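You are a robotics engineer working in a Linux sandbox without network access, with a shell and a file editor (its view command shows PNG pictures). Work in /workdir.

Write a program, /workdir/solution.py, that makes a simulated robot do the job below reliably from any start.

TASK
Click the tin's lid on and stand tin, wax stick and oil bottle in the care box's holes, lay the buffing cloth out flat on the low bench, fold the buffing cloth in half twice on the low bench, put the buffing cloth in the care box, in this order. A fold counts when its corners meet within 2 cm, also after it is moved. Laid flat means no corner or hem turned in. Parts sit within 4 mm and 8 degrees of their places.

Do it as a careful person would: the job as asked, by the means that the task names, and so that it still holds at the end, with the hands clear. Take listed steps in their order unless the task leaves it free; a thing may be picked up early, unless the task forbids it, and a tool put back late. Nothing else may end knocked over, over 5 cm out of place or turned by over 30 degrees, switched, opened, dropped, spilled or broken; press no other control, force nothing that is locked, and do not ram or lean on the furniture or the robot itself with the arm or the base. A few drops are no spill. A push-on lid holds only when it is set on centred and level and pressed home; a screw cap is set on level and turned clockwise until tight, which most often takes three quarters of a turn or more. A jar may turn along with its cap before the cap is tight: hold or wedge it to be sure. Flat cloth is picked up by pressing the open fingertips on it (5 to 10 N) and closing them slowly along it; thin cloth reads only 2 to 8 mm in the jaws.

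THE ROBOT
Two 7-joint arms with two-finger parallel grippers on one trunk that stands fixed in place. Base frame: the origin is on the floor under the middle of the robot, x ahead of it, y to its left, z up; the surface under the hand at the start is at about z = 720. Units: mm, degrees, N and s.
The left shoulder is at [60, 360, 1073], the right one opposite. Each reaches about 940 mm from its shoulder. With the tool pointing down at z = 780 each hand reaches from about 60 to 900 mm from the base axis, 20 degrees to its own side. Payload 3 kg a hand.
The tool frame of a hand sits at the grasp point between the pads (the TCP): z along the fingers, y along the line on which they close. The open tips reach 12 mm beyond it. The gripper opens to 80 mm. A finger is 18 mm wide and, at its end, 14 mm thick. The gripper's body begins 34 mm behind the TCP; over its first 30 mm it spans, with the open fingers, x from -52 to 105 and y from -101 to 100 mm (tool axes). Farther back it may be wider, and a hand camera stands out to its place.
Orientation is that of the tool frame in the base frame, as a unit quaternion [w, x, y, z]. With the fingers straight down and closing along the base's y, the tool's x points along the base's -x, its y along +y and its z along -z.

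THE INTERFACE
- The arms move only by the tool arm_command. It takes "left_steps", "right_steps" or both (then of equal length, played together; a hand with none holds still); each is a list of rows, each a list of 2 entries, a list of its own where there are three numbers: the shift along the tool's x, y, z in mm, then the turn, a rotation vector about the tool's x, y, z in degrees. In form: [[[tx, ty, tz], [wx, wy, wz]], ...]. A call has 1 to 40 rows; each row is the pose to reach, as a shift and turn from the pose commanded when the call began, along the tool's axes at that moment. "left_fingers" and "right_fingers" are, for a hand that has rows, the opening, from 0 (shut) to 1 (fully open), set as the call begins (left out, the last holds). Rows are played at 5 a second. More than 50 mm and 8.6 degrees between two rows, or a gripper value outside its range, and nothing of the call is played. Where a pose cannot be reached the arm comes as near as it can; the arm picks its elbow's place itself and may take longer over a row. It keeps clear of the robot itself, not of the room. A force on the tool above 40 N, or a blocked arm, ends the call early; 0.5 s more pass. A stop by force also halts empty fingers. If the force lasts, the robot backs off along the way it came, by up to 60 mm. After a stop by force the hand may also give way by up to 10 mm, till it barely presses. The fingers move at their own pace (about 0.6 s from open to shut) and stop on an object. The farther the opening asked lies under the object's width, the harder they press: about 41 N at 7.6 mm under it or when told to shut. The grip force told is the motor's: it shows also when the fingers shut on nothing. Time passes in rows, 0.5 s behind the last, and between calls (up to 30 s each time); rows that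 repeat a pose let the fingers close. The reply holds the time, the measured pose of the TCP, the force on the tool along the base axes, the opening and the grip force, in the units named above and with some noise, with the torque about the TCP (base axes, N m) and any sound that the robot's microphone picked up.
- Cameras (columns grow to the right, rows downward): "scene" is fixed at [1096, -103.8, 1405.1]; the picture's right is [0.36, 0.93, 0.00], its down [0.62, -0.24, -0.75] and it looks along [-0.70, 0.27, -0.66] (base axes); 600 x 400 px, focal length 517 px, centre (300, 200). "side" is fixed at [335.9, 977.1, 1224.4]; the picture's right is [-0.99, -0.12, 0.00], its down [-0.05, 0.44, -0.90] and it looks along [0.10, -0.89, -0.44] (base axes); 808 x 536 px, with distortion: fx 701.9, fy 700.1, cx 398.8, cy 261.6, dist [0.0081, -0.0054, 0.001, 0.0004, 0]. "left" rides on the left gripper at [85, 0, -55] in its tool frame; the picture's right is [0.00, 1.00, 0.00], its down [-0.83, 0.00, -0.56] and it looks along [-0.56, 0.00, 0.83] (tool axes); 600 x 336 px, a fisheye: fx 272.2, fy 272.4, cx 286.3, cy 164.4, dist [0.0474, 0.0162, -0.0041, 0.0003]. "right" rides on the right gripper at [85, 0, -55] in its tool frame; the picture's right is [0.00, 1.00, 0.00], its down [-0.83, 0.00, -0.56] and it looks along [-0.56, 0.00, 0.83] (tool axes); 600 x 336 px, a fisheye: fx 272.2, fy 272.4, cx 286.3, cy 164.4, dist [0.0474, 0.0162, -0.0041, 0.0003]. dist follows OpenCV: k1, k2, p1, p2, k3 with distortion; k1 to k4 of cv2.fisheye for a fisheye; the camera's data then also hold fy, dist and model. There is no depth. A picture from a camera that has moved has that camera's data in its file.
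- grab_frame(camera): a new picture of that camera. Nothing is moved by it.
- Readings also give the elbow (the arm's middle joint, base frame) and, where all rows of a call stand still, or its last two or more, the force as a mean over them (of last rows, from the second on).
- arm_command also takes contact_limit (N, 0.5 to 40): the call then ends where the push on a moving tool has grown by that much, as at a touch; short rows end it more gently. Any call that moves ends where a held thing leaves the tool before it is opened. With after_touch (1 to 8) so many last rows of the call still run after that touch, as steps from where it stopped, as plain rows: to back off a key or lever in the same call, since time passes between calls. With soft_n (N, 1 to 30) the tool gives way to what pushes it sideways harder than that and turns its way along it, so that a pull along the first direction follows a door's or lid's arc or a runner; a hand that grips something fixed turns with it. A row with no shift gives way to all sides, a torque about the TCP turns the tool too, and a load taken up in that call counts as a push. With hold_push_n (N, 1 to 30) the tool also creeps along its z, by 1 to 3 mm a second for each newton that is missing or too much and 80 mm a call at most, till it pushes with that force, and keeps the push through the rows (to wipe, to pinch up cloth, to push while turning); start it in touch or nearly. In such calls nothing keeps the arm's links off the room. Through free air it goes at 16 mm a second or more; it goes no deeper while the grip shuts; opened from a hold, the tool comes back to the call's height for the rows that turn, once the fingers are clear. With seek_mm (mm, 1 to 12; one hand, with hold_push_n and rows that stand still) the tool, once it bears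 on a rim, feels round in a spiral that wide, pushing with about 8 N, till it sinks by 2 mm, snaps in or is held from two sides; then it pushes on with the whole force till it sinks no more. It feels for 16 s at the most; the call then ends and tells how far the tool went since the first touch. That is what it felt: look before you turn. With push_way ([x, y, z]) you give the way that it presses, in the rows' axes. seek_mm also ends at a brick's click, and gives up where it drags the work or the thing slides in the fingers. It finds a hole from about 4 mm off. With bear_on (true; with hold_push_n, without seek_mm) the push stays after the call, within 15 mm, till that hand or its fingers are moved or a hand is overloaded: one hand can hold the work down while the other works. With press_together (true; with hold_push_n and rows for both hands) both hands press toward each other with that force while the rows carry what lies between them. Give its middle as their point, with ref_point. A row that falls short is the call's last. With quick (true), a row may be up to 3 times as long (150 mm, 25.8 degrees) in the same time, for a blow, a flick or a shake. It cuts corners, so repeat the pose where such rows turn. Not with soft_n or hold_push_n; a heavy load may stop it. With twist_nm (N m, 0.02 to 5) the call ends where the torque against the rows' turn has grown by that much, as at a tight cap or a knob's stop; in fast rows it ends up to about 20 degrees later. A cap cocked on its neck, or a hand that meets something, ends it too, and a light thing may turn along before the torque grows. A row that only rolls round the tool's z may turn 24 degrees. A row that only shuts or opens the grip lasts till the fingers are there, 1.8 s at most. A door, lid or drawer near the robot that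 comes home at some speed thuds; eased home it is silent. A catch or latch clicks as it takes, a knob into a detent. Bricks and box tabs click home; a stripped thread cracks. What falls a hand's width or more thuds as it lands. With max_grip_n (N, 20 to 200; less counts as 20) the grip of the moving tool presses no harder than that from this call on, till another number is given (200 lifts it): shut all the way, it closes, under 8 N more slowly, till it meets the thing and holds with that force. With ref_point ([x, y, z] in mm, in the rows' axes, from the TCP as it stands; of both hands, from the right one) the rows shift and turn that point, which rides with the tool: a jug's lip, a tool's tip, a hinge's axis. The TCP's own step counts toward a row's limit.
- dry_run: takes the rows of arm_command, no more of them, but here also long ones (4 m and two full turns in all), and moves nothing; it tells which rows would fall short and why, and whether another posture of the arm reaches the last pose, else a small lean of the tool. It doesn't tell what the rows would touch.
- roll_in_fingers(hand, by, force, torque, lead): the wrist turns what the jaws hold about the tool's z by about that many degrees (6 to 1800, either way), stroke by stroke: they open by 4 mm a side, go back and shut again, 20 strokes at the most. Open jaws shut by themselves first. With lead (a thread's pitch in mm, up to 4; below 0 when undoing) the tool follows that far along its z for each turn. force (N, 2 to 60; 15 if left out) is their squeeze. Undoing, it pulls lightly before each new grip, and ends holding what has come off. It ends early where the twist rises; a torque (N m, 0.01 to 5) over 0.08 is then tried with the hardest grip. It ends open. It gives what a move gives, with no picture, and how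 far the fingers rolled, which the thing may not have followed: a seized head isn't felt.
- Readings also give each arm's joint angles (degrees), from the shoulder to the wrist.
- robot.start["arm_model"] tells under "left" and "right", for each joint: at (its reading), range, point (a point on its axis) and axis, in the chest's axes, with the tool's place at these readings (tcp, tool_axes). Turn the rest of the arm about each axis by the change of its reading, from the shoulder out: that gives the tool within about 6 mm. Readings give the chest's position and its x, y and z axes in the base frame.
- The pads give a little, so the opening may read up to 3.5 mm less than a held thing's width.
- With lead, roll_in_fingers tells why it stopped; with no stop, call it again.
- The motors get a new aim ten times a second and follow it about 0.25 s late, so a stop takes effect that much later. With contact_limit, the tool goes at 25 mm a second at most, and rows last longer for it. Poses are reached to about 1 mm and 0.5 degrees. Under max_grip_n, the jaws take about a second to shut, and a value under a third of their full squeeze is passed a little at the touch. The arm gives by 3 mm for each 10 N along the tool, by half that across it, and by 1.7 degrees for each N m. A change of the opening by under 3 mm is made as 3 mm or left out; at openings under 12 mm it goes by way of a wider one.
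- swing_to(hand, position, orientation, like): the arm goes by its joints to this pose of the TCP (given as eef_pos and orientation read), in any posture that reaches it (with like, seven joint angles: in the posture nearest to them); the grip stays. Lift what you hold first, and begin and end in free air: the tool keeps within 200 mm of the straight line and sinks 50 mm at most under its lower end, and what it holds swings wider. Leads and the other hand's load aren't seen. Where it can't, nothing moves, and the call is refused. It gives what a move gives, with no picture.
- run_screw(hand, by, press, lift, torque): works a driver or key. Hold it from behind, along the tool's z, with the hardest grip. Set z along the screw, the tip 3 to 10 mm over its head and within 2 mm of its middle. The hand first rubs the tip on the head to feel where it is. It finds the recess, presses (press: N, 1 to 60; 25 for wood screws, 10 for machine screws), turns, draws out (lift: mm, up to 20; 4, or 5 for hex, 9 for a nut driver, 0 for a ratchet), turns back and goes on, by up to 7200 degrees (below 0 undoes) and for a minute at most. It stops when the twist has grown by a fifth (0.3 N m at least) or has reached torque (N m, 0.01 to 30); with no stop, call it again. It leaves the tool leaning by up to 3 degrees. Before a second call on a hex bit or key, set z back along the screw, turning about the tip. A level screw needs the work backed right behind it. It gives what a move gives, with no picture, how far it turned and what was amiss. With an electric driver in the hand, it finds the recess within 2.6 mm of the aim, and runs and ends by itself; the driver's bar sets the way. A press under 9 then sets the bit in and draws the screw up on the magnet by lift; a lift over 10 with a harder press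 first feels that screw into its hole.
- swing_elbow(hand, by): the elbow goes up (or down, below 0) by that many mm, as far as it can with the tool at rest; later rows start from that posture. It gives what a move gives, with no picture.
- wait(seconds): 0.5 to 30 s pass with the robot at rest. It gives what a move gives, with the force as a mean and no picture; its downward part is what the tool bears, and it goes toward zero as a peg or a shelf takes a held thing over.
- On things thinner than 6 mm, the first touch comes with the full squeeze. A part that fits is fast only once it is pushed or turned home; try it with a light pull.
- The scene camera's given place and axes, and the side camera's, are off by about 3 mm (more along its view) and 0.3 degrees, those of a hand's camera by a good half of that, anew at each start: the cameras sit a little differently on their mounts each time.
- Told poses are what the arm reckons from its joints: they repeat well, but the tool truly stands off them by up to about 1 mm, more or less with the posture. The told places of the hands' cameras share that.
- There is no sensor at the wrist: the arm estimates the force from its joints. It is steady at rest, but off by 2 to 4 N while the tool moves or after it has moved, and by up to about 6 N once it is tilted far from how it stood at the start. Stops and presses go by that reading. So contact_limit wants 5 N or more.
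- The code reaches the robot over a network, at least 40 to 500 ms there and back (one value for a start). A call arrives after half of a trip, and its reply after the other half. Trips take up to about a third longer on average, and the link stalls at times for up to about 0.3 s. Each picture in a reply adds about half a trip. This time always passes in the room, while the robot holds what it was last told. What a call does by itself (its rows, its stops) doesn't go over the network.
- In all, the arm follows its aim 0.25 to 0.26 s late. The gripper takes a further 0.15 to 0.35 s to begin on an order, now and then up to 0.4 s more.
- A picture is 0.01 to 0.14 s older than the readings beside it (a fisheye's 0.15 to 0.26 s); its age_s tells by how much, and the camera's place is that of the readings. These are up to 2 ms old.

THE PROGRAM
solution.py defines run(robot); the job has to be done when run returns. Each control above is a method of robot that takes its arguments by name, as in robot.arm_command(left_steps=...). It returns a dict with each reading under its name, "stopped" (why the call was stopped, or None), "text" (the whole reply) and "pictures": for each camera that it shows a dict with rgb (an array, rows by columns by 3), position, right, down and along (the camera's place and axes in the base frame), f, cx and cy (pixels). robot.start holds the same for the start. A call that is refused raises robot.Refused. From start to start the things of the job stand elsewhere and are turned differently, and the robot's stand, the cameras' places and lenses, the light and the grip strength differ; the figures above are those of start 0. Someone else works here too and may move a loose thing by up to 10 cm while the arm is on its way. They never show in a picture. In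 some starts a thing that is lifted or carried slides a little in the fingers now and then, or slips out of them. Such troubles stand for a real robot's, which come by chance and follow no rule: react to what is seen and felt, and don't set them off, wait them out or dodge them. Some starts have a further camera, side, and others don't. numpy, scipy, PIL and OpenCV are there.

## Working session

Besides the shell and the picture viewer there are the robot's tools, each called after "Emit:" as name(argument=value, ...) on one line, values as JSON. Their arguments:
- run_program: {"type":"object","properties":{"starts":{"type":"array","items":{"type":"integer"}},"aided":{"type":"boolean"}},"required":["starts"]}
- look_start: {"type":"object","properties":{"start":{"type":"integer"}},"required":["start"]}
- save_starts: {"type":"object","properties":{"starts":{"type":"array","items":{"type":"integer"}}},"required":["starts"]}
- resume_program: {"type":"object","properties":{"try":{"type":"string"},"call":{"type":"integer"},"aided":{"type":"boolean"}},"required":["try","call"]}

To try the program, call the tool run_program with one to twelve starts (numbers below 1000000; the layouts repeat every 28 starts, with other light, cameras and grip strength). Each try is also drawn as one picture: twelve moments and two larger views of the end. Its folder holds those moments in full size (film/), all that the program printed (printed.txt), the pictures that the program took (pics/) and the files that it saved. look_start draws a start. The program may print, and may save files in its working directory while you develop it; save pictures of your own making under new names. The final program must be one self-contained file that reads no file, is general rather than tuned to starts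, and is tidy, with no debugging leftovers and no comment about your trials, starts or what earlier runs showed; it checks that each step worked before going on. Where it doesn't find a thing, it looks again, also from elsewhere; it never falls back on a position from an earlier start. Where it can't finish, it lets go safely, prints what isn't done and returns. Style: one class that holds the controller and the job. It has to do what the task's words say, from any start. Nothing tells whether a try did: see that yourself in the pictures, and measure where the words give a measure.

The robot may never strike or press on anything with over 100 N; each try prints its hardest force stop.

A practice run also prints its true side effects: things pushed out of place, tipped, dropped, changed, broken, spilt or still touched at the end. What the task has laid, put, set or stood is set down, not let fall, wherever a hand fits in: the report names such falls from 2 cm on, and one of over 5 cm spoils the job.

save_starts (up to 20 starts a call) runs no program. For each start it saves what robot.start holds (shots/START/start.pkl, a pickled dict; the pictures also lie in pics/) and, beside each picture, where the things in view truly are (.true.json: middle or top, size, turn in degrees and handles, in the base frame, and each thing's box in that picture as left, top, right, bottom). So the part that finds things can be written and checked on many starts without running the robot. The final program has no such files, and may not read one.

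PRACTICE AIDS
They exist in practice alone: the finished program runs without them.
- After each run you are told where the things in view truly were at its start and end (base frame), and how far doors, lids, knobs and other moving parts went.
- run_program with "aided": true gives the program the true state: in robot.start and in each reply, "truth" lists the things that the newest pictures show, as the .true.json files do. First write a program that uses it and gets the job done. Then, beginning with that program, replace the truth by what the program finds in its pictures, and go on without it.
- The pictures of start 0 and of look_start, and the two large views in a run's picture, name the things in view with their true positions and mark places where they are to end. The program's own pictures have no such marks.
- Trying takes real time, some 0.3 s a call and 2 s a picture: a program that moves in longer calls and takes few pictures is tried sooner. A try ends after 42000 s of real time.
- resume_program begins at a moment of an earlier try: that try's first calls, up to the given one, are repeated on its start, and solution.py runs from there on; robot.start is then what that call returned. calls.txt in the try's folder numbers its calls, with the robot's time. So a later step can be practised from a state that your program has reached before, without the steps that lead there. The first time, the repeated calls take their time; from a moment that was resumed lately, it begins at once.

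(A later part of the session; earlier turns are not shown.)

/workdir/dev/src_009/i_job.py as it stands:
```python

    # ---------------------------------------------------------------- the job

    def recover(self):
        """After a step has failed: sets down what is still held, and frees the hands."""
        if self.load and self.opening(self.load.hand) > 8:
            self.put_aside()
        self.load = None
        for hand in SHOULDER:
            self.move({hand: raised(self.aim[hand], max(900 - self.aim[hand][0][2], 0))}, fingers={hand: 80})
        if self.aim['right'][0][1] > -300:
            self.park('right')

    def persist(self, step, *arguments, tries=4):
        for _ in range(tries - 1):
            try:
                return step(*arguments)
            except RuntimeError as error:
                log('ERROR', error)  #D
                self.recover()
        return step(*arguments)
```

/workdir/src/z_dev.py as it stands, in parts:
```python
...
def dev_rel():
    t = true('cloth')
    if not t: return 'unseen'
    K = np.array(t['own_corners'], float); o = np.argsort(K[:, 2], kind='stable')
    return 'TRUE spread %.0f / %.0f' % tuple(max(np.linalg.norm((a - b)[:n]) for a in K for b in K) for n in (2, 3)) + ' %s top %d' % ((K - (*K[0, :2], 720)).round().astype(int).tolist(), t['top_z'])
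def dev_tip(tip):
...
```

View /workdir/dev/m.png

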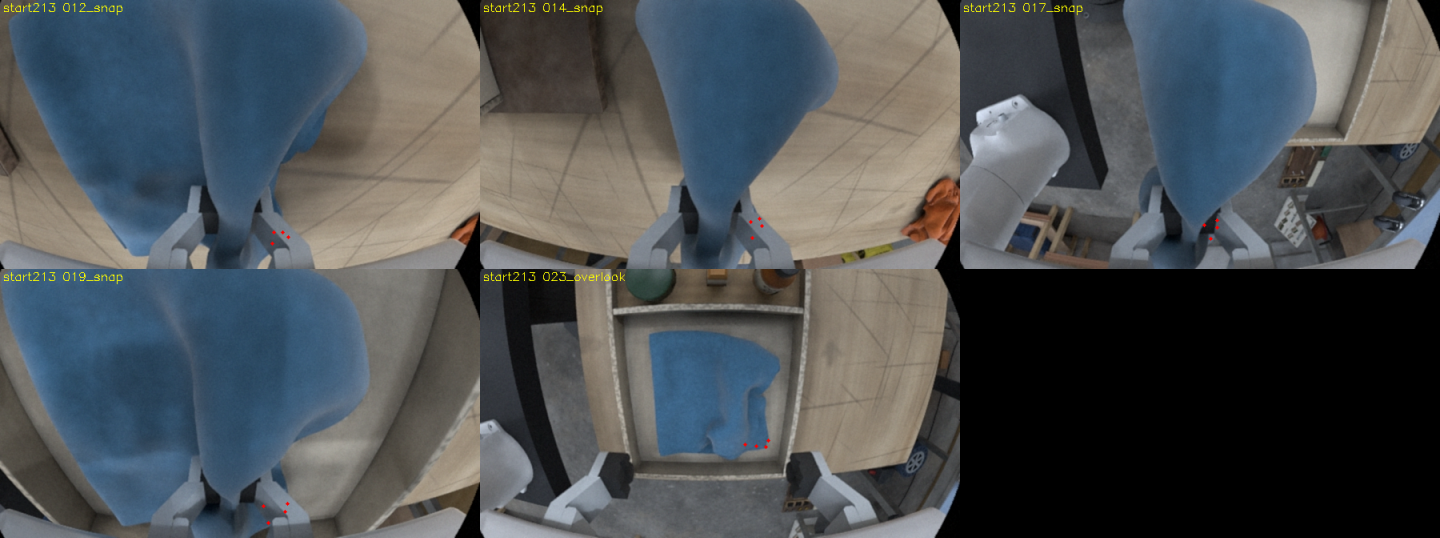

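```bash
cd /workdir; for r in 041 043 044 046 047; do grep -hE "  == " runs/${r}_*/log.txt | sed -e 's/TRUE spread//' | cut -c1-140 | sed "s/^/$r/"; done; sed -n 272,300p dev/x1.py | cut -c1-230
```

```text
041  == variant 56 -4 6 8 88 [708. 295. 726.] edge -3 [[708, 298, 725], [699, 291, 727], [699, 288, 721], [705, 298, 723]]
041  == small [3.2, 24.1]  6 / 41 [[0, 0, 42], [-6, 1, 42], [-1, 5, 1], [-3, 4, 35]] top 794 #10
041  == big [3.2, 24.1]  38 / 82 [[0, 0, 75], [-7, 4, 74], [26, 22, 1], [3, 5, 67]] top 827 #12
041  == moved [85. 77.  7. 75.]
041  == variant 60 14 0 10 88 [718. 287. 726.] edge 2 [[719, 290, 726], [712, 291, 727], [704, 285, 721], [711, 289, 723]]
041  == small [4.7, 24.1]  27 / 30 [[0, 0, 18], [1, 4, 29], [-22, 15, 14], [-13, 15, 7]] top 783 #23
041  == big [4.7, 24.1]  26 / 28 [[0, 0, 52], [2, 3, 63], [-20, 16, 51], [-11, 16, 43]] top 818 #25
041  == moved [77. 77. 77. 70.]
041  == hanging [4.7, 24.1]  24 / 26 [[0, 0, 268], [8, 3, 282], [-10, 19, 281], [-4, 18, 265]] top 1043 #28
041  == laid [4.7, 24.1]  24 / 26 [[0, 0, 24], [-1, 10, 32], [-18, 16, 35], [-5, 16, 26]] top 785 #30
041  == opened [59.8, 24.1]  24 / 24 [[0, 0, 30], [-7, 10, 37], [-23, 6, 33], [-10, 10, 27]] top 781 #32
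041  == released [60.1, 24.1]  22 / 23 [[0, 0, 24], [-5, 10, 33], [-22, 3, 31], [-8, 7, 25]] top 783 #34
041  == boxed [180. 158. 149. 157.] stray 28  22 / 23 [[0, 0, 24], [-5, 10, 33], [-22, 3, 31], [-8, 7, 25]] top 783 [[601, -149, 744], [596, -1
043  == variant 48 -4 3 10 88 [708. 295. 726.] edge -2 [[708, 298, 725], [699, 291, 727], [699, 288, 721], [705, 298, 723]]
043  == small [3.2, 24.1]  15 / 44 [[0, 0, 42], [-7, -3, 43], [0, 9, 1], [-3, -6, 37]] top 786 #10
043  == big [3.2, 24.1]  51 / 84 [[0, 0, 69], [-10, 2, 70], [26, 34, 1], [-4, -7, 62]] top 821 #12
043  == moved [82. 77. 15. 83.]
043  == hanging [3.2, 24.1]  83 / 223 [[0, 0, 299], [-9, 7, 296], [-53, 51, 88], [-20, -25, 272]] top 1048 #15
043  == laid [3.2, 24.1]  150 / 151 [[0, 0, 45], [-4, -2, 44], [-148, 23, 25], [-4, -7, 24]] top 784 #17
043  == opened [47.9, 24.1]  152 / 152 [[0, 0, 26], [-5, -2, 28], [-151, 20, 25], [-9, -5, 24]] top 773 #19
043  == released [47.9, 24.1]  152 / 152 [[0, 0, 27], [-6, -2, 28], [-151, 20, 25], [-9, -4, 24]] top 773 #21
043  == boxed [173. 193. 159. 182.] stray 33  152 / 152 [[0, 0, 27], [-6, -2, 28], [-151, 20, 25], [-9, -4, 24]] top 773 [[589, -135, 747], [58
044  == variant 38 -4 5 8 88 [708. 295. 726.] edge -3 [[708, 298, 725], [699, 291, 727], [699, 288, 721], [705, 298, 723]]
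044  == small [3.2, 24.1]  12 / 50 [[0, 0, 45], [-3, -8, 50], [9, -7, 1], [5, -1, 32]] top 783 #10
044  == moved [42. 44.  5. 30.]
044  == variant 44 -4 4.5 8 88 [710. 293. 726.] edge -1 [[710, 296, 725], [707, 290, 726], [698, 289, 721], [705, 295, 723]]
044  == small [3.2, 24.1]  17 / 45 [[0, 0, 41], [1, 1, 43], [-1, 17, 1], [2, 12, 29]] top 793 #21
044  == moved [50. 46. 18. 35.]
044  == variant 50 -4 3 8 88 [722. 286. 726.] edge -3 [[727, 283, 724], [722, 289, 726], [712, 285, 721], [721, 285, 723]]
044  == small [4.0, 24.1]  14 / 22 [[0, 0, 20], [3, 14, 16], [3, 13, 3], [7, 10, 10]] top 796 #32
044  == moved [45. 36. 34. 36.]
044  == gave up [60.1, 24.1]  15 / 15 [[0, 0, 5], [-6, 14, 4], [-8, -1, 1], [-1, 3, 4]] top 750 #36
046  == grip 4 5.8  15 / 15 [[0, 0, 5], [-11, -10, 7], [-9, -10, 1], [-3, 0, 4]] top 806
046  == hanging  36 / 49 [[0, 0, 140], [-20, -1, 162], [10, -21, 129], [8, -1, 134]] top 1049
046  == over  68 / 68 [[0, 0, 26], [14, -7, 28], [-16, -66, 26], [1, -3, 25]] top 786
046  == folded 175.0 [178. 173. 152. 178.] stray 12  69 / 69 [[0, 0, 26], [14, -7, 28], [-15, -67, 26], [2, -3, 24]] top 782
046  == spread 1.4
047  == grip [6.8, 24.1]  16 / 16 [[0, 0, 5], [-11, -11, 7], [-10, -10, 1], [-4, 0, 3]] top 806 #13
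047  == hanging [3.2, 24.1]  37 / 42 [[0, 0, 147], [30, -6, 161], [-1, 15, 141], [-2, 7, 144]] top 1049 #16
047  == comb [3.2, 24.1]  28 / 30 [[0, 0, 34], [3, 28, 44], [-14, 21, 26], [-5, 2, 34]] top 907 #19
047  == laid [3.6, 24.1]  29 / 29 [[0, 0, 24], [10, 26, 24], [-16, 24, 25], [-3, 2, 24]] top 787 #22
047  == boxed [166. 177. 180. 174.] stray 13  29 / 29 [[0, 0, 24], [10, 26, 24], [-17, 24, 25], [-3, 3, 24]] top 772 [[443, -321, 744], [453, -
def tp(job, variants, land=None):
    end, inward, along = np.array([700., 295, 726]), heading(180), heading(270)
    for W, face, roll, N, hold in variants:
        job.move(job.leading(at(end + 65 * along + 8 * inward, BENCH + 135), inward, 0), rest=2, fingers={'left': 70})
        job.raise_elbows(['left'])
        outline = cloth_outline([job.picture('left')], end + 60 * along, 120, 1, BENCH + 6); K0 = KK()
        end = corner(outline, 45).point
        beside, inside = ((outline - end) @ np.array([along, inward]).T).T
        edge = inside[(abs(beside - hold) < 14) & (inside < 25)].min()
        point = at(end + hold * along + (edge + face + W / 2) * inward, BENCH + 8)
        log('  == variant', W, face, roll, N, hold, end.round(), 'edge %.0f' % edge, dev_abs())
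        xpinch(job, job.leading(point, inward, -roll), W, N)
        job.move(job.leading(point + 20 * inward + 30 * UP, inward, 0), job.leading(point + 85 * inward + 75 * UP, inward, 0), step=20, rest=1); snap(job, 'big')
        if KK()[:, 2].min() > 728: break
        job.move(job.leading(point + 20 * inward + 30 * UP, inward, 0), job.leading(point + 4 * UP + DEV.back * inward, inward, 0), step=15)
        job.let_go(['left'], 60)
    else: return snap(job, 'gave up')
    way, goal = job.box.axes[:, 0], job.in_box(84 - face - W / 2, -40, FLOOR + 14)
    start = point + 130 * inward
    job.move(job.leading(start + 170 * UP, way, 0), job.leading(at(start, 1020), way, 0), job.leading(at(goal - 215 * way, 1020), way, 0), step=35, rest=2)
    job.raise_elbows(['left']); snap(job, 'hanging')
    land(job, goal, way, W)
    job.move(job.lifted(['left'], 70), step=20); snap(job, 'released')
    middle = job.in_box(0, -40, FLOOR + 4)
    corners, stray = quad(cloth_outline([job.overlook(middle - (0, 30, 0), 327)], middle, 320, 1, middle[2]))
    log('  == boxed', sides(corners).round(), 'stray %.0f' % stray, dev_rel(), dev_abs())
def land1(job, goal, way, W):
    job.move(*(job.leading(goal + above * UP - before * way, way, 0) for above, before in ((180, 215), (130, 215), (115, 130), (80, 80), (45, 25), (25, -8), (0, 0))), step=20, rest=1)
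    snap(job, 'laid'); job.stay(['left'], 2, W); snap(job, 'opened')
```

```bash
cd /workdir && ls src dev && wc -l src/*
```

```text
dev:
apex.py
base0.py
base1.py
boxtrack.py
build.sh
c1.py
c2.py
c3.py
c4.py
c5.py
c6.py
c7.py
calib.py
calib2.py
cam.py
ck.py
crop.py
cz.py
d_see_old.py
e1.py
e2.py
e3.py
e4.py
e5.py
e6.py
e7.py
e8.py
e9.py
f1.txt
f1stat.py
f2.txt
f3.py
fake.py
fake2.py
fake3.py
firstout.py
gather.py
grips.py
hang.py
k2.py
k3.py
k4.py
kin.py
known.py
lg.sh
lib.py
m.png
m1.png
main.py
mont.py
names.py
ov.py
pin.py
plan.py
presses.py
r1.py
rawm.py
scene_0.png
scene_1.png
scene_2.png
seq.py
sheets.py
show.py
sol021.py
spot_old.txt
src_009
state.py
story.sh
summ.py
t1.py
t2.py
t3.py
t4.py
t_conf.py
t_load.py
t_reach.py
t_spot.py
t_wax.py
tangle.py
tmp
tmp2
touch.py
train.py
v1.py
v2.py
v3.py
v4.py
v5.py
w1.py
w2.py
x1.py
xb.sh
xr.sh
xv.py

src:
a_head.py
b_colours.py
c_geom.py
c_geom2.py
d_see.py
e_sheet.py
f_ctl.py
g_rigid.py
h_cloth.py
i_job.py
z_dev.py
   57 src/a_head.py
    4 src/b_colours.py
   56 src/c_geom.py
   54 src/c_geom2.py
  249 src/d_see.py
   97 src/e_sheet.py
  176 src/f_ctl.py
  346 src/g_rigid.py
  556 src/h_cloth.py
   52 src/i_job.py
   55 src/z_dev.py
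 1702 total
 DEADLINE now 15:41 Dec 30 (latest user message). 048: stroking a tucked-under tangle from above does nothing
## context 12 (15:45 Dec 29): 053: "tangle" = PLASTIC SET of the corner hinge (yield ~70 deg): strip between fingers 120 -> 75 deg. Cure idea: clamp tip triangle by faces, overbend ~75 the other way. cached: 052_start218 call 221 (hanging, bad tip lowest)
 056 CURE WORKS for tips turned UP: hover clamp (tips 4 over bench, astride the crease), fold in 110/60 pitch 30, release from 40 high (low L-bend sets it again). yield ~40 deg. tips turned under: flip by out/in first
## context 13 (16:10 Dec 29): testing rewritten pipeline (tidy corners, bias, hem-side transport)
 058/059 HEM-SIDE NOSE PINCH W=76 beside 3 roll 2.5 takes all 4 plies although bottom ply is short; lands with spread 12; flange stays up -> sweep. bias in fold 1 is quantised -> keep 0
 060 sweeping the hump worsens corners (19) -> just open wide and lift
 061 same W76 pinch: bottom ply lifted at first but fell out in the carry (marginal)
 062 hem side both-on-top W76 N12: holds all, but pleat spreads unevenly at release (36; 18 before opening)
```

```bash
cd /workdir && grep -n "def " src/h_cloth.py src/f_ctl.py src/i_job.py | cut -c1-150 && cat src/i_job.py
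```

```text
src/h_cloth.py:4:    def free_edge(self):
src/h_cloth.py:8:    def see_cloth(self):
src/h_cloth.py:27:    def holds_cloth(self, hand):
src/h_cloth.py:31:    def reaching(hand, point, side):
src/h_cloth.py:43:    def line(self, right, span, along=90):
src/h_cloth.py:48:    def lifted(self, hands, by):
src/h_cloth.py:51:    def press_on(self, poses, width):
src/h_cloth.py:57:    def pinch(self, poses, width):
src/h_cloth.py:65:    def let_go(self, hands, width, press=False):
src/h_cloth.py:76:    def hem_pose(self, hand, hem, along, inset, z):
src/h_cloth.py:84:    def look_at_hems(self, hems):
src/h_cloth.py:99:    def take_hems(self, hems, along=PLEAT / 2 + 8):
src/h_cloth.py:112:    def side_hems(corners):
src/h_cloth.py:117:    def take_sides(self, corners, *how):
src/h_cloth.py:124:    def lay(self, end, way, path, span, along=90, first=()):
src/h_cloth.py:142:    def farthest(self, reach):
src/h_cloth.py:146:    def withdraw_right(self):
src/h_cloth.py:157:    def trail_cloth(self, hand):
src/h_cloth.py:174:    def drop_cloth(self):
src/h_cloth.py:192:    def free_hands(self):
src/h_cloth.py:203:    def hang_up(self, outline, handle):
src/h_cloth.py:232:    def facing(point, distance):
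src/h_cloth.py:237:    def catch_lowest_corner(self):
src/h_cloth.py:261:    def near_end(self, hang):
src/h_cloth.py:266:    def take_next_corner(self, length):
src/h_cloth.py:282:    def lay_outward(self):
src/h_cloth.py:296:    def lay_inward(self):
src/h_cloth.py:302:    def smooth(self, corners):
src/h_cloth.py:321:    def uncurl(self, tip):
src/h_cloth.py:326:        def pose(inside, high, pitch=0):
src/h_cloth.py:337:    def tidy_corner(self, point, toward):
src/h_cloth.py:346:    def begin_anew(self, outline, done, trailed):
src/h_cloth.py:363:    def lay_again(self, outline, done):
src/h_cloth.py:388:    def flatten(self, trailed):
src/h_cloth.py:424:    def tip_over(self, way):
src/h_cloth.py:431:    def see_folded(self, middle, length, allowed=25):
src/h_cloth.py:440:    def see_quartered(self, middle, own, allowed=25):
src/h_cloth.py:450:    def fold_once(self, corners):
src/h_cloth.py:463:    def leading(tips, way, pitch, side=135):
src/h_cloth.py:469:    def ply_stays(self, edge, inward):
src/h_cloth.py:477:    def take_edge(self, end, inward, plies):
src/h_cloth.py:506:    def lay_edge(self, end, way, path, width):
src/h_cloth.py:514:    def fold_again(self, corners):
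src/h_cloth.py:525:    def put_in_box(self, corners):
src/h_cloth.py:540:    def pack_cloth(self):
src/f_ctl.py:6:    def __init__(self, robot):
src/f_ctl.py:22:    def attempt(step, *arguments, **options):
src/f_ctl.py:31:    def pose(self, hand):
src/f_ctl.py:35:    def opening(self, hand):
src/f_ctl.py:38:    def rows(self, hand, path):
src/f_ctl.py:43:    def play(self, paths, fingers=None, **options):
src/f_ctl.py:67:    def move(self, *legs, step=45, pace=8, rest=0, fingers=None, **options):
src/f_ctl.py:77:    def stay(self, hands, rows, width=None, **options):
src/f_ctl.py:81:    def settle(self, hand, pose, **options):
src/f_ctl.py:88:    def swing(self, hand, pose):
src/f_ctl.py:104:    def can_follow(self, hand, poses):
src/f_ctl.py:114:    def picture(self, hand):
src/f_ctl.py:124:    def viewpoint(target, distance, side=180, slant=0):
src/f_ctl.py:129:    def look(self, hand, pose):
src/f_ctl.py:133:    def overlook(self, target, distance, side=90, hand='left'):
src/f_ctl.py:143:    def rise(self, hand, z):
src/f_ctl.py:150:    def park(self, hand):
src/f_ctl.py:157:    def unwind(self, hand):
src/f_ctl.py:166:    def raise_elbows(self, hands=tuple(SHOULDER)):
src/i_job.py:4:    def take_stock(self):
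src/i_job.py:14:    def recover(self):
src/i_job.py:29:    def persist(self, step, *arguments, tries=5):
src/i_job.py:38:    def do(self):

    # ---------------------------------------------------------------- the job

    def take_stock(self):
        """Looks where the box stands, and if that is news, where the things are."""
        names = [name for name in (['tin'] if self.lid_on else ['lid', 'open tin']) + ['stick', 'bottle']
                 if not (self.load and self.load.name == name)]
        if self.find_box():
            self.survey([name for name in names if not (name in self.things and self.in_hole(name, self.things[name]))])
        for name in names:
            if name not in self.things:
                self.attempt(self.find, name)

    def recover(self):
        """After a step with the small things has failed: sets down what is still held, and frees the hands."""
        self.stay(SHOULDER, 3)
        if self.load and self.opening(self.load.hand) < 8:
            self.load = None
        for hand in SHOULDER:
            if not (self.load and self.load.hand == hand) and self.opening(hand) < 70:
                self.attempt(self.stay, [hand], 3, self.opening(hand) + 10)
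            self.move({hand: raised(self.aim[hand], max(900 - self.aim[hand][0][2], 0))})
        if self.load and (self.load.hand == 'right' or self.load.name == 'lid'):
            self.put_aside()
        self.take_stock()
        if self.load:
            self.put_aside()

    def persist(self, step, *arguments, tries=5):
        for _ in range(tries - 1):
            try:
                return step(*arguments)
            except RuntimeError as error:
                log('ERROR', error)  #D
                self.attempt(self.recover)
        return step(*arguments)

    def do(self):
        """Does the steps in their order, and tells what is left undone."""
        steps = [('finding the care box', self.persist, self.take_stock),
                 ('clicking the lid on the tin', self.persist, self.close_tin),
                 *((f'standing the {name} in its hole', self.persist, self.stow, name) for name in HOLES),
                 ('laying the cloth flat, folding it twice and putting it in the box', self.pack_cloth)]
        for k, (_, step, *arguments) in enumerate(steps):
            try:
                step(*arguments)
            except RuntimeError as error:
                print(f'Stopped, because {error}. Not done:', '; '.join(name for name, *_ in steps[k:]))
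                if self.load:
                    self.attempt(self.put_aside)
                break
        self.free_hands()
```

```bash
cd /workdir && sed -n 345,556p src/h_cloth.py
```

```text
    def begin_anew(self, outline, done, trailed):
        """Hangs the cloth up, finds two neighbouring corners and lays it out by them."""
        corners, stray = quad(outline)
        right, left = corner(outline, 225), corner(outline, 135)
        if area(outline) < 0.35 * CLOTH ** 2 and sides(corners).min() > 140 and stray < 22:
            handle = corners[2] + 110 * unit(corners[3] - corners[2])
        elif trailed:
            handle = corner(outline, 0).point - (100, 0, 0)
        elif done:
            near = 140 * unit(left.point - right.point)
            handle = left.point - near if left.clean else right.point + near
        else:
            handle = outline.mean(0)
        self.hang_up(outline, handle)
        self.take_next_corner(self.catch_lowest_corner())
        self.lay_outward()

    def lay_again(self, outline, done):
        """Takes the cloth by its near corners, if they show, and lays it inward if they are the cloth's own, else outward.
        Either turns up corners that were curled under. Gives the way, or None."""
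        ends = [corner(outline, 225), corner(outline, 135)]
        near = ends[1].point - ends[0].point
        outs = next((k for k, step in enumerate(done[::-1]) if step != 'out'), len(done))
        if not (area(outline) > CLOTH ** 2 / 2 and abs(azimuth(near) - 90) < 25 and 235 < np.linalg.norm(near) < 375):
            return None
        short = [0, 0]
        for k, end in enumerate(ends):
            if not end.clean:
                tip = np.linalg.norm(near) > 300 and self.tidy_corner(end.point, azimuth(near) + 135 - 90 * k)
                short[k] = tip.short if tip else np.inf
                ends[k] = tip if short[k] < 20 else end
        points = [end.point for end in ends]
        if outs and max(short) < (8 if outs == 1 else 20) and 334 < np.linalg.norm(points[1] - points[0]) < 366:
            self.take_sides(points)
            self.lay_inward()
            return 'in'
        if outs < 3 and done.count('in') < 6:
            self.take_sides(points, 44 if 8 < max(short) < 20 else 28)
            self.lay_outward()
            return 'out'
        return None

    def flatten(self, trailed):
        """Lays the cloth flat, and gives its corners. Each round improves on the last, or begins anew."""
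        done = []
        while self.reading['clock'] < PATIENCE:
            outline = self.see_cloth()
            corners, stray = quad(outline)
            shortest, last = sides(corners).min(), ''.join(done[-1:])
            log('  sheet area %.2f' % (area(outline) / CLOTH ** 2), sides(corners).round(), 'stray %.0f' % stray, done[-1:], dev_cloth())  #D
            if last == 'sharp' and shortest > 338 and stray < 9:
                return corners
            DEV.enough()  #D
            try:
                if last in ('', 'in') and 290 < shortest < 344 and stray < 30:
                    self.smooth(corners)
                    step = 'smooth'
                elif last in ('', 'in', 'smooth') and shortest > 315 and stray < 30:
                    tips = [self.tidy_corner(point, azimuth(point - corners.mean(0))) for point in corners]
                    step = 'sharp' if all(tip and tip.short < SHARP + 1 + done.count('in') for tip in tips) else 'blunt'
                else:
                    step = self.lay_again(outline, done)
                if step is None:
                    before, done = done, []
                    self.begin_anew(outline, before, trailed)
                done.append(step or 'out')
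                if step not in ('sharp', 'blunt'):
                    self.withdraw_right()
            except RuntimeError as error:
                log('ERROR', error)  #D
                trailed = self.drop_cloth()
                done = [] if trailed else done + done[-1:]
            else:
                trailed = False
        raise RuntimeError('the cloth does not come to lie flat')

    # ---------------------------------------------------------------- folding the cloth and putting it in

    def tip_over(self, way):
        """Opens the fingers on the standing crease, and sweeps it over toward an azimuth."""
        self.stay(SHOULDER, 2, 24)
        self.move(*({hand: (position + far * heading(way) + high * UP, axes) for hand, (position, axes) in self.aim.items()}
                    for far, high in ((10, 10), (32, 12))), step=8)
        self.move(self.lifted(SHOULDER, 60), step=20)

    def see_folded(self, middle, length, allowed=25):
        """The corners of the folded cloth, which has to be of the given length and half its own width."""
        picture = self.overlook(middle - (0, 30, 0), 240 + length / 2)
        corners, stray = quad(cloth_outline([picture], middle, 320, 1, middle[2]))
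        log('  == folded', length, sides(corners).round(), 'stray %.0f' % stray, dev_cloth() if length > 200 else dev_rel())  #D
        if abs(sides(corners) - (CLOTH / 2, length) * 2).max() > 28 or stray > allowed:
            raise RuntimeError('the cloth is not folded evenly')
        return corners

    def see_quartered(self, middle, own, allowed=25):
        """The corners of the cloth folded in four; at one of them its own corners have to meet."""
        corners = self.see_folded(middle, CLOTH / 2, allowed)
        outline = cloth_outline([self.overlook(corners[own], 200)], corners[own], 70, 0.5, middle[2])
        spread = corner_spread(outline, azimuth(corners[own] - corners[own - 2]))
        log('  == spread %.1f' % spread)  #D
        if spread > DEV.spread:
            raise RuntimeError('the corners of the cloth do not meet')
        return corners

    def fold_once(self, corners):
        """Lifts the flat cloth by its middle line, and lays it down doubled, lengthwise away from the robot."""
        span, along = CLOTH - 2 * INSET + 2, self.take_sides(corners, 0)[1]
        middle = (self.aim['left'][0] + self.aim['right'][0]) / 2
        first = [self.line(at(middle - span / 2 * heading(a), z), span, a)
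                 for a, z in ((along, 830), (along, 935), (60, 935), (30, 935))]
        end = np.array([360, self.free_edge() + 26, BENCH + 21])
        self.lay(end, 270, taut(155, 200), span, 0, first)
        self.tip_over(270)
        self.withdraw_right()
        return self.see_folded(at(end + (span / 2, 68, 0), BENCH + 3), CLOTH)

    @staticmethod
    def leading(tips, way, pitch, side=135):
        """The left hand with its fingertips at a point, closing along a way and leaning toward it;
        its camera points as nearly as that allows toward a side."""
        axes = tool(side + wrap(azimuth(way) + 90 - side, 180), pitch, azimuth(-way))
        return {'left': (tips - 12 * axes[:, 2], axes)}

    def ply_stays(self, edge, inward):
        """Whether cloth still lies where a lifted edge lay."""
        picture = self.picture('left')
        behind = np.array([edge + 11 * inward + aside * np.cross(inward, UP) for aside in range(-30, 31, 3)])
        seen = sample(evidence(picture, 'cloth'), project(picture, behind[None])).mean()
        log('  == left behind %.2f' % seen, dev_rel())  #D
        return seen >= 0

    def take_edge(self, end, inward, plies):
        """The left hand takes the folded cloth by the middle of an edge, whose end on the camera's side is given.
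        One finger stands on the cloth, and the other sweeps the plies up from beside it. If a ply stays behind,
        the others are laid back and it tries again. Gives the place."""
        along = -self.leading(end, inward, 0)['left'][1][:, 0]
        for width, beside, roll in DEV.pinches[plies]:
            self.move(self.leading(at(end + 65 * along + 8 * inward, BENCH + 135), inward, 0), rest=2, fingers={'left': 70})
            self.raise_elbows(['left'])
            outline = cloth_outline([self.picture('left')], end + 60 * along, 120, 1, BENCH + 1.5 * plies)
            end, expected = corner(outline, azimuth(-inward - along)).point, end
            onward, inside = ((outline - end) @ np.array([along, inward]).T).T
            edge = inside[(abs(onward - HOLD) < 14) & (inside < 25)]
            if np.linalg.norm(end - expected) > 45 or len(edge) == 0:
                raise RuntimeError('the cloth is no longer in its place')
            edge = at(end + HOLD * along + edge.min() * inward, BENCH + 2 * plies)
            point = edge + (width / 2 - beside) * inward
            log('    end', end.round(), 'edge', edge.round(), (width, beside, roll), dev_abs())  #D
            self.pinch(self.leading(point, inward, -roll), width)
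            self.picture('left'); log('  == grip', plies, width, self.opening('left'), dev_rel())  #D
            if self.opening('left') > THICKNESS[plies]:
                lifted = self.leading(point + 20 * inward + 32 * UP, inward, 0)
                self.move(lifted, self.leading(point + 65 * inward + 65 * UP, inward, 28 * (plies == 2)), step=20, rest=2)
                if self.holds_cloth('left') and not (plies == 2 and self.ply_stays(edge, inward)):
                    return point
                self.move(lifted, step=15)
            self.move(self.leading(point + 4 * UP, inward, 0), step=15)
            self.let_go(['left'], 64)
        raise RuntimeError('the cloth cannot be taken by all its plies')

    def lay_edge(self, end, way, path, width):
        """The left hand lets the held edge down along a path, and lets go."""
        self.move(*(self.leading(end + above * UP - before * way, way, 0) for above, before in path), step=20, rest=1)
        if not self.holds_cloth('left'):
            raise RuntimeError('the cloth has slipped out')
        self.picture('left'); log('  == over', dev_rel())  #D
        self.let_go(['left'], width)

    def fold_again(self, corners):
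        """Carries the near end of the halved cloth over, and lays it on the far one."""
        way = unit(corners[2] - corners[1] + corners[3] - corners[0])
        far = corner(cloth_outline([self.overlook(corners[2], 200)], corners[2], 90, 0.5), azimuth(way) + 45).point
        log('    far', far.round(), corners[2].round(), dev_abs())  #D
        start = self.take_edge(corners[1], way, 2)
        self.move(self.leading(start + 160 * way + 155 * UP, way, 6), step=20)
        end = at(far - 9 * way + (HOLD - 3) * np.cross(way, UP), BENCH + 14)
        self.lay_edge(end, way, OVER, 36)
        return self.see_quartered(at(end - 78 * way, BENCH + 4), 2)

    def put_in_box(self, corners):
        """Takes the folded cloth by its open side, and draws it in over the near wall of the box, which keeps it flat."""
        self.swing('right', (at(SHOULDER['right'] + (300, -330), 1100), tool(180)))
        self.unwind('left')
        inward = unit(corners[0] - corners[1] + corners[3] - corners[2])
        self.move({'left': (at(corners[1], 900), tool(180))})
        start = self.take_edge(corners[1], inward, 4) + 95 * inward
        way, end = self.box.axes[:, 0], self.in_box(32, -45, FLOOR + 11)
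        self.move(self.leading(start + 170 * UP, inward, 0), self.leading(at(start, 1020), inward, 0),
                  self.leading(at(end - DOWN[0][1] * way, 1020), way, 0), step=35, rest=2)
        self.raise_elbows(['left'])
        self.picture('left'); log('  == hanging', dev_rel())  #D
        self.lay_edge(end, way, DOWN, 70)
        return self.see_quartered(self.in_box(0, -39, FLOOR + 4), 3, 40)

    def pack_cloth(self):
        """Lays the cloth flat, folds it twice and puts it in; begins anew if one of these did not come out right."""
        trailed = False
        DEV.cloth = 1  #D
        while True:
            try:
                corners = self.flatten(trailed)
                log('  == flat'); DEV.vary()  #D
                corners = self.fold_again(self.fold_once(corners))
                self.find_box()
                return self.put_in_box(corners)
            except RuntimeError as error:
                log('ERROR', error)  #D
                DEV.enough()  #D
                trailed = self.drop_cloth()
                if self.reading['clock'] > PATIENCE:
                    raise
```

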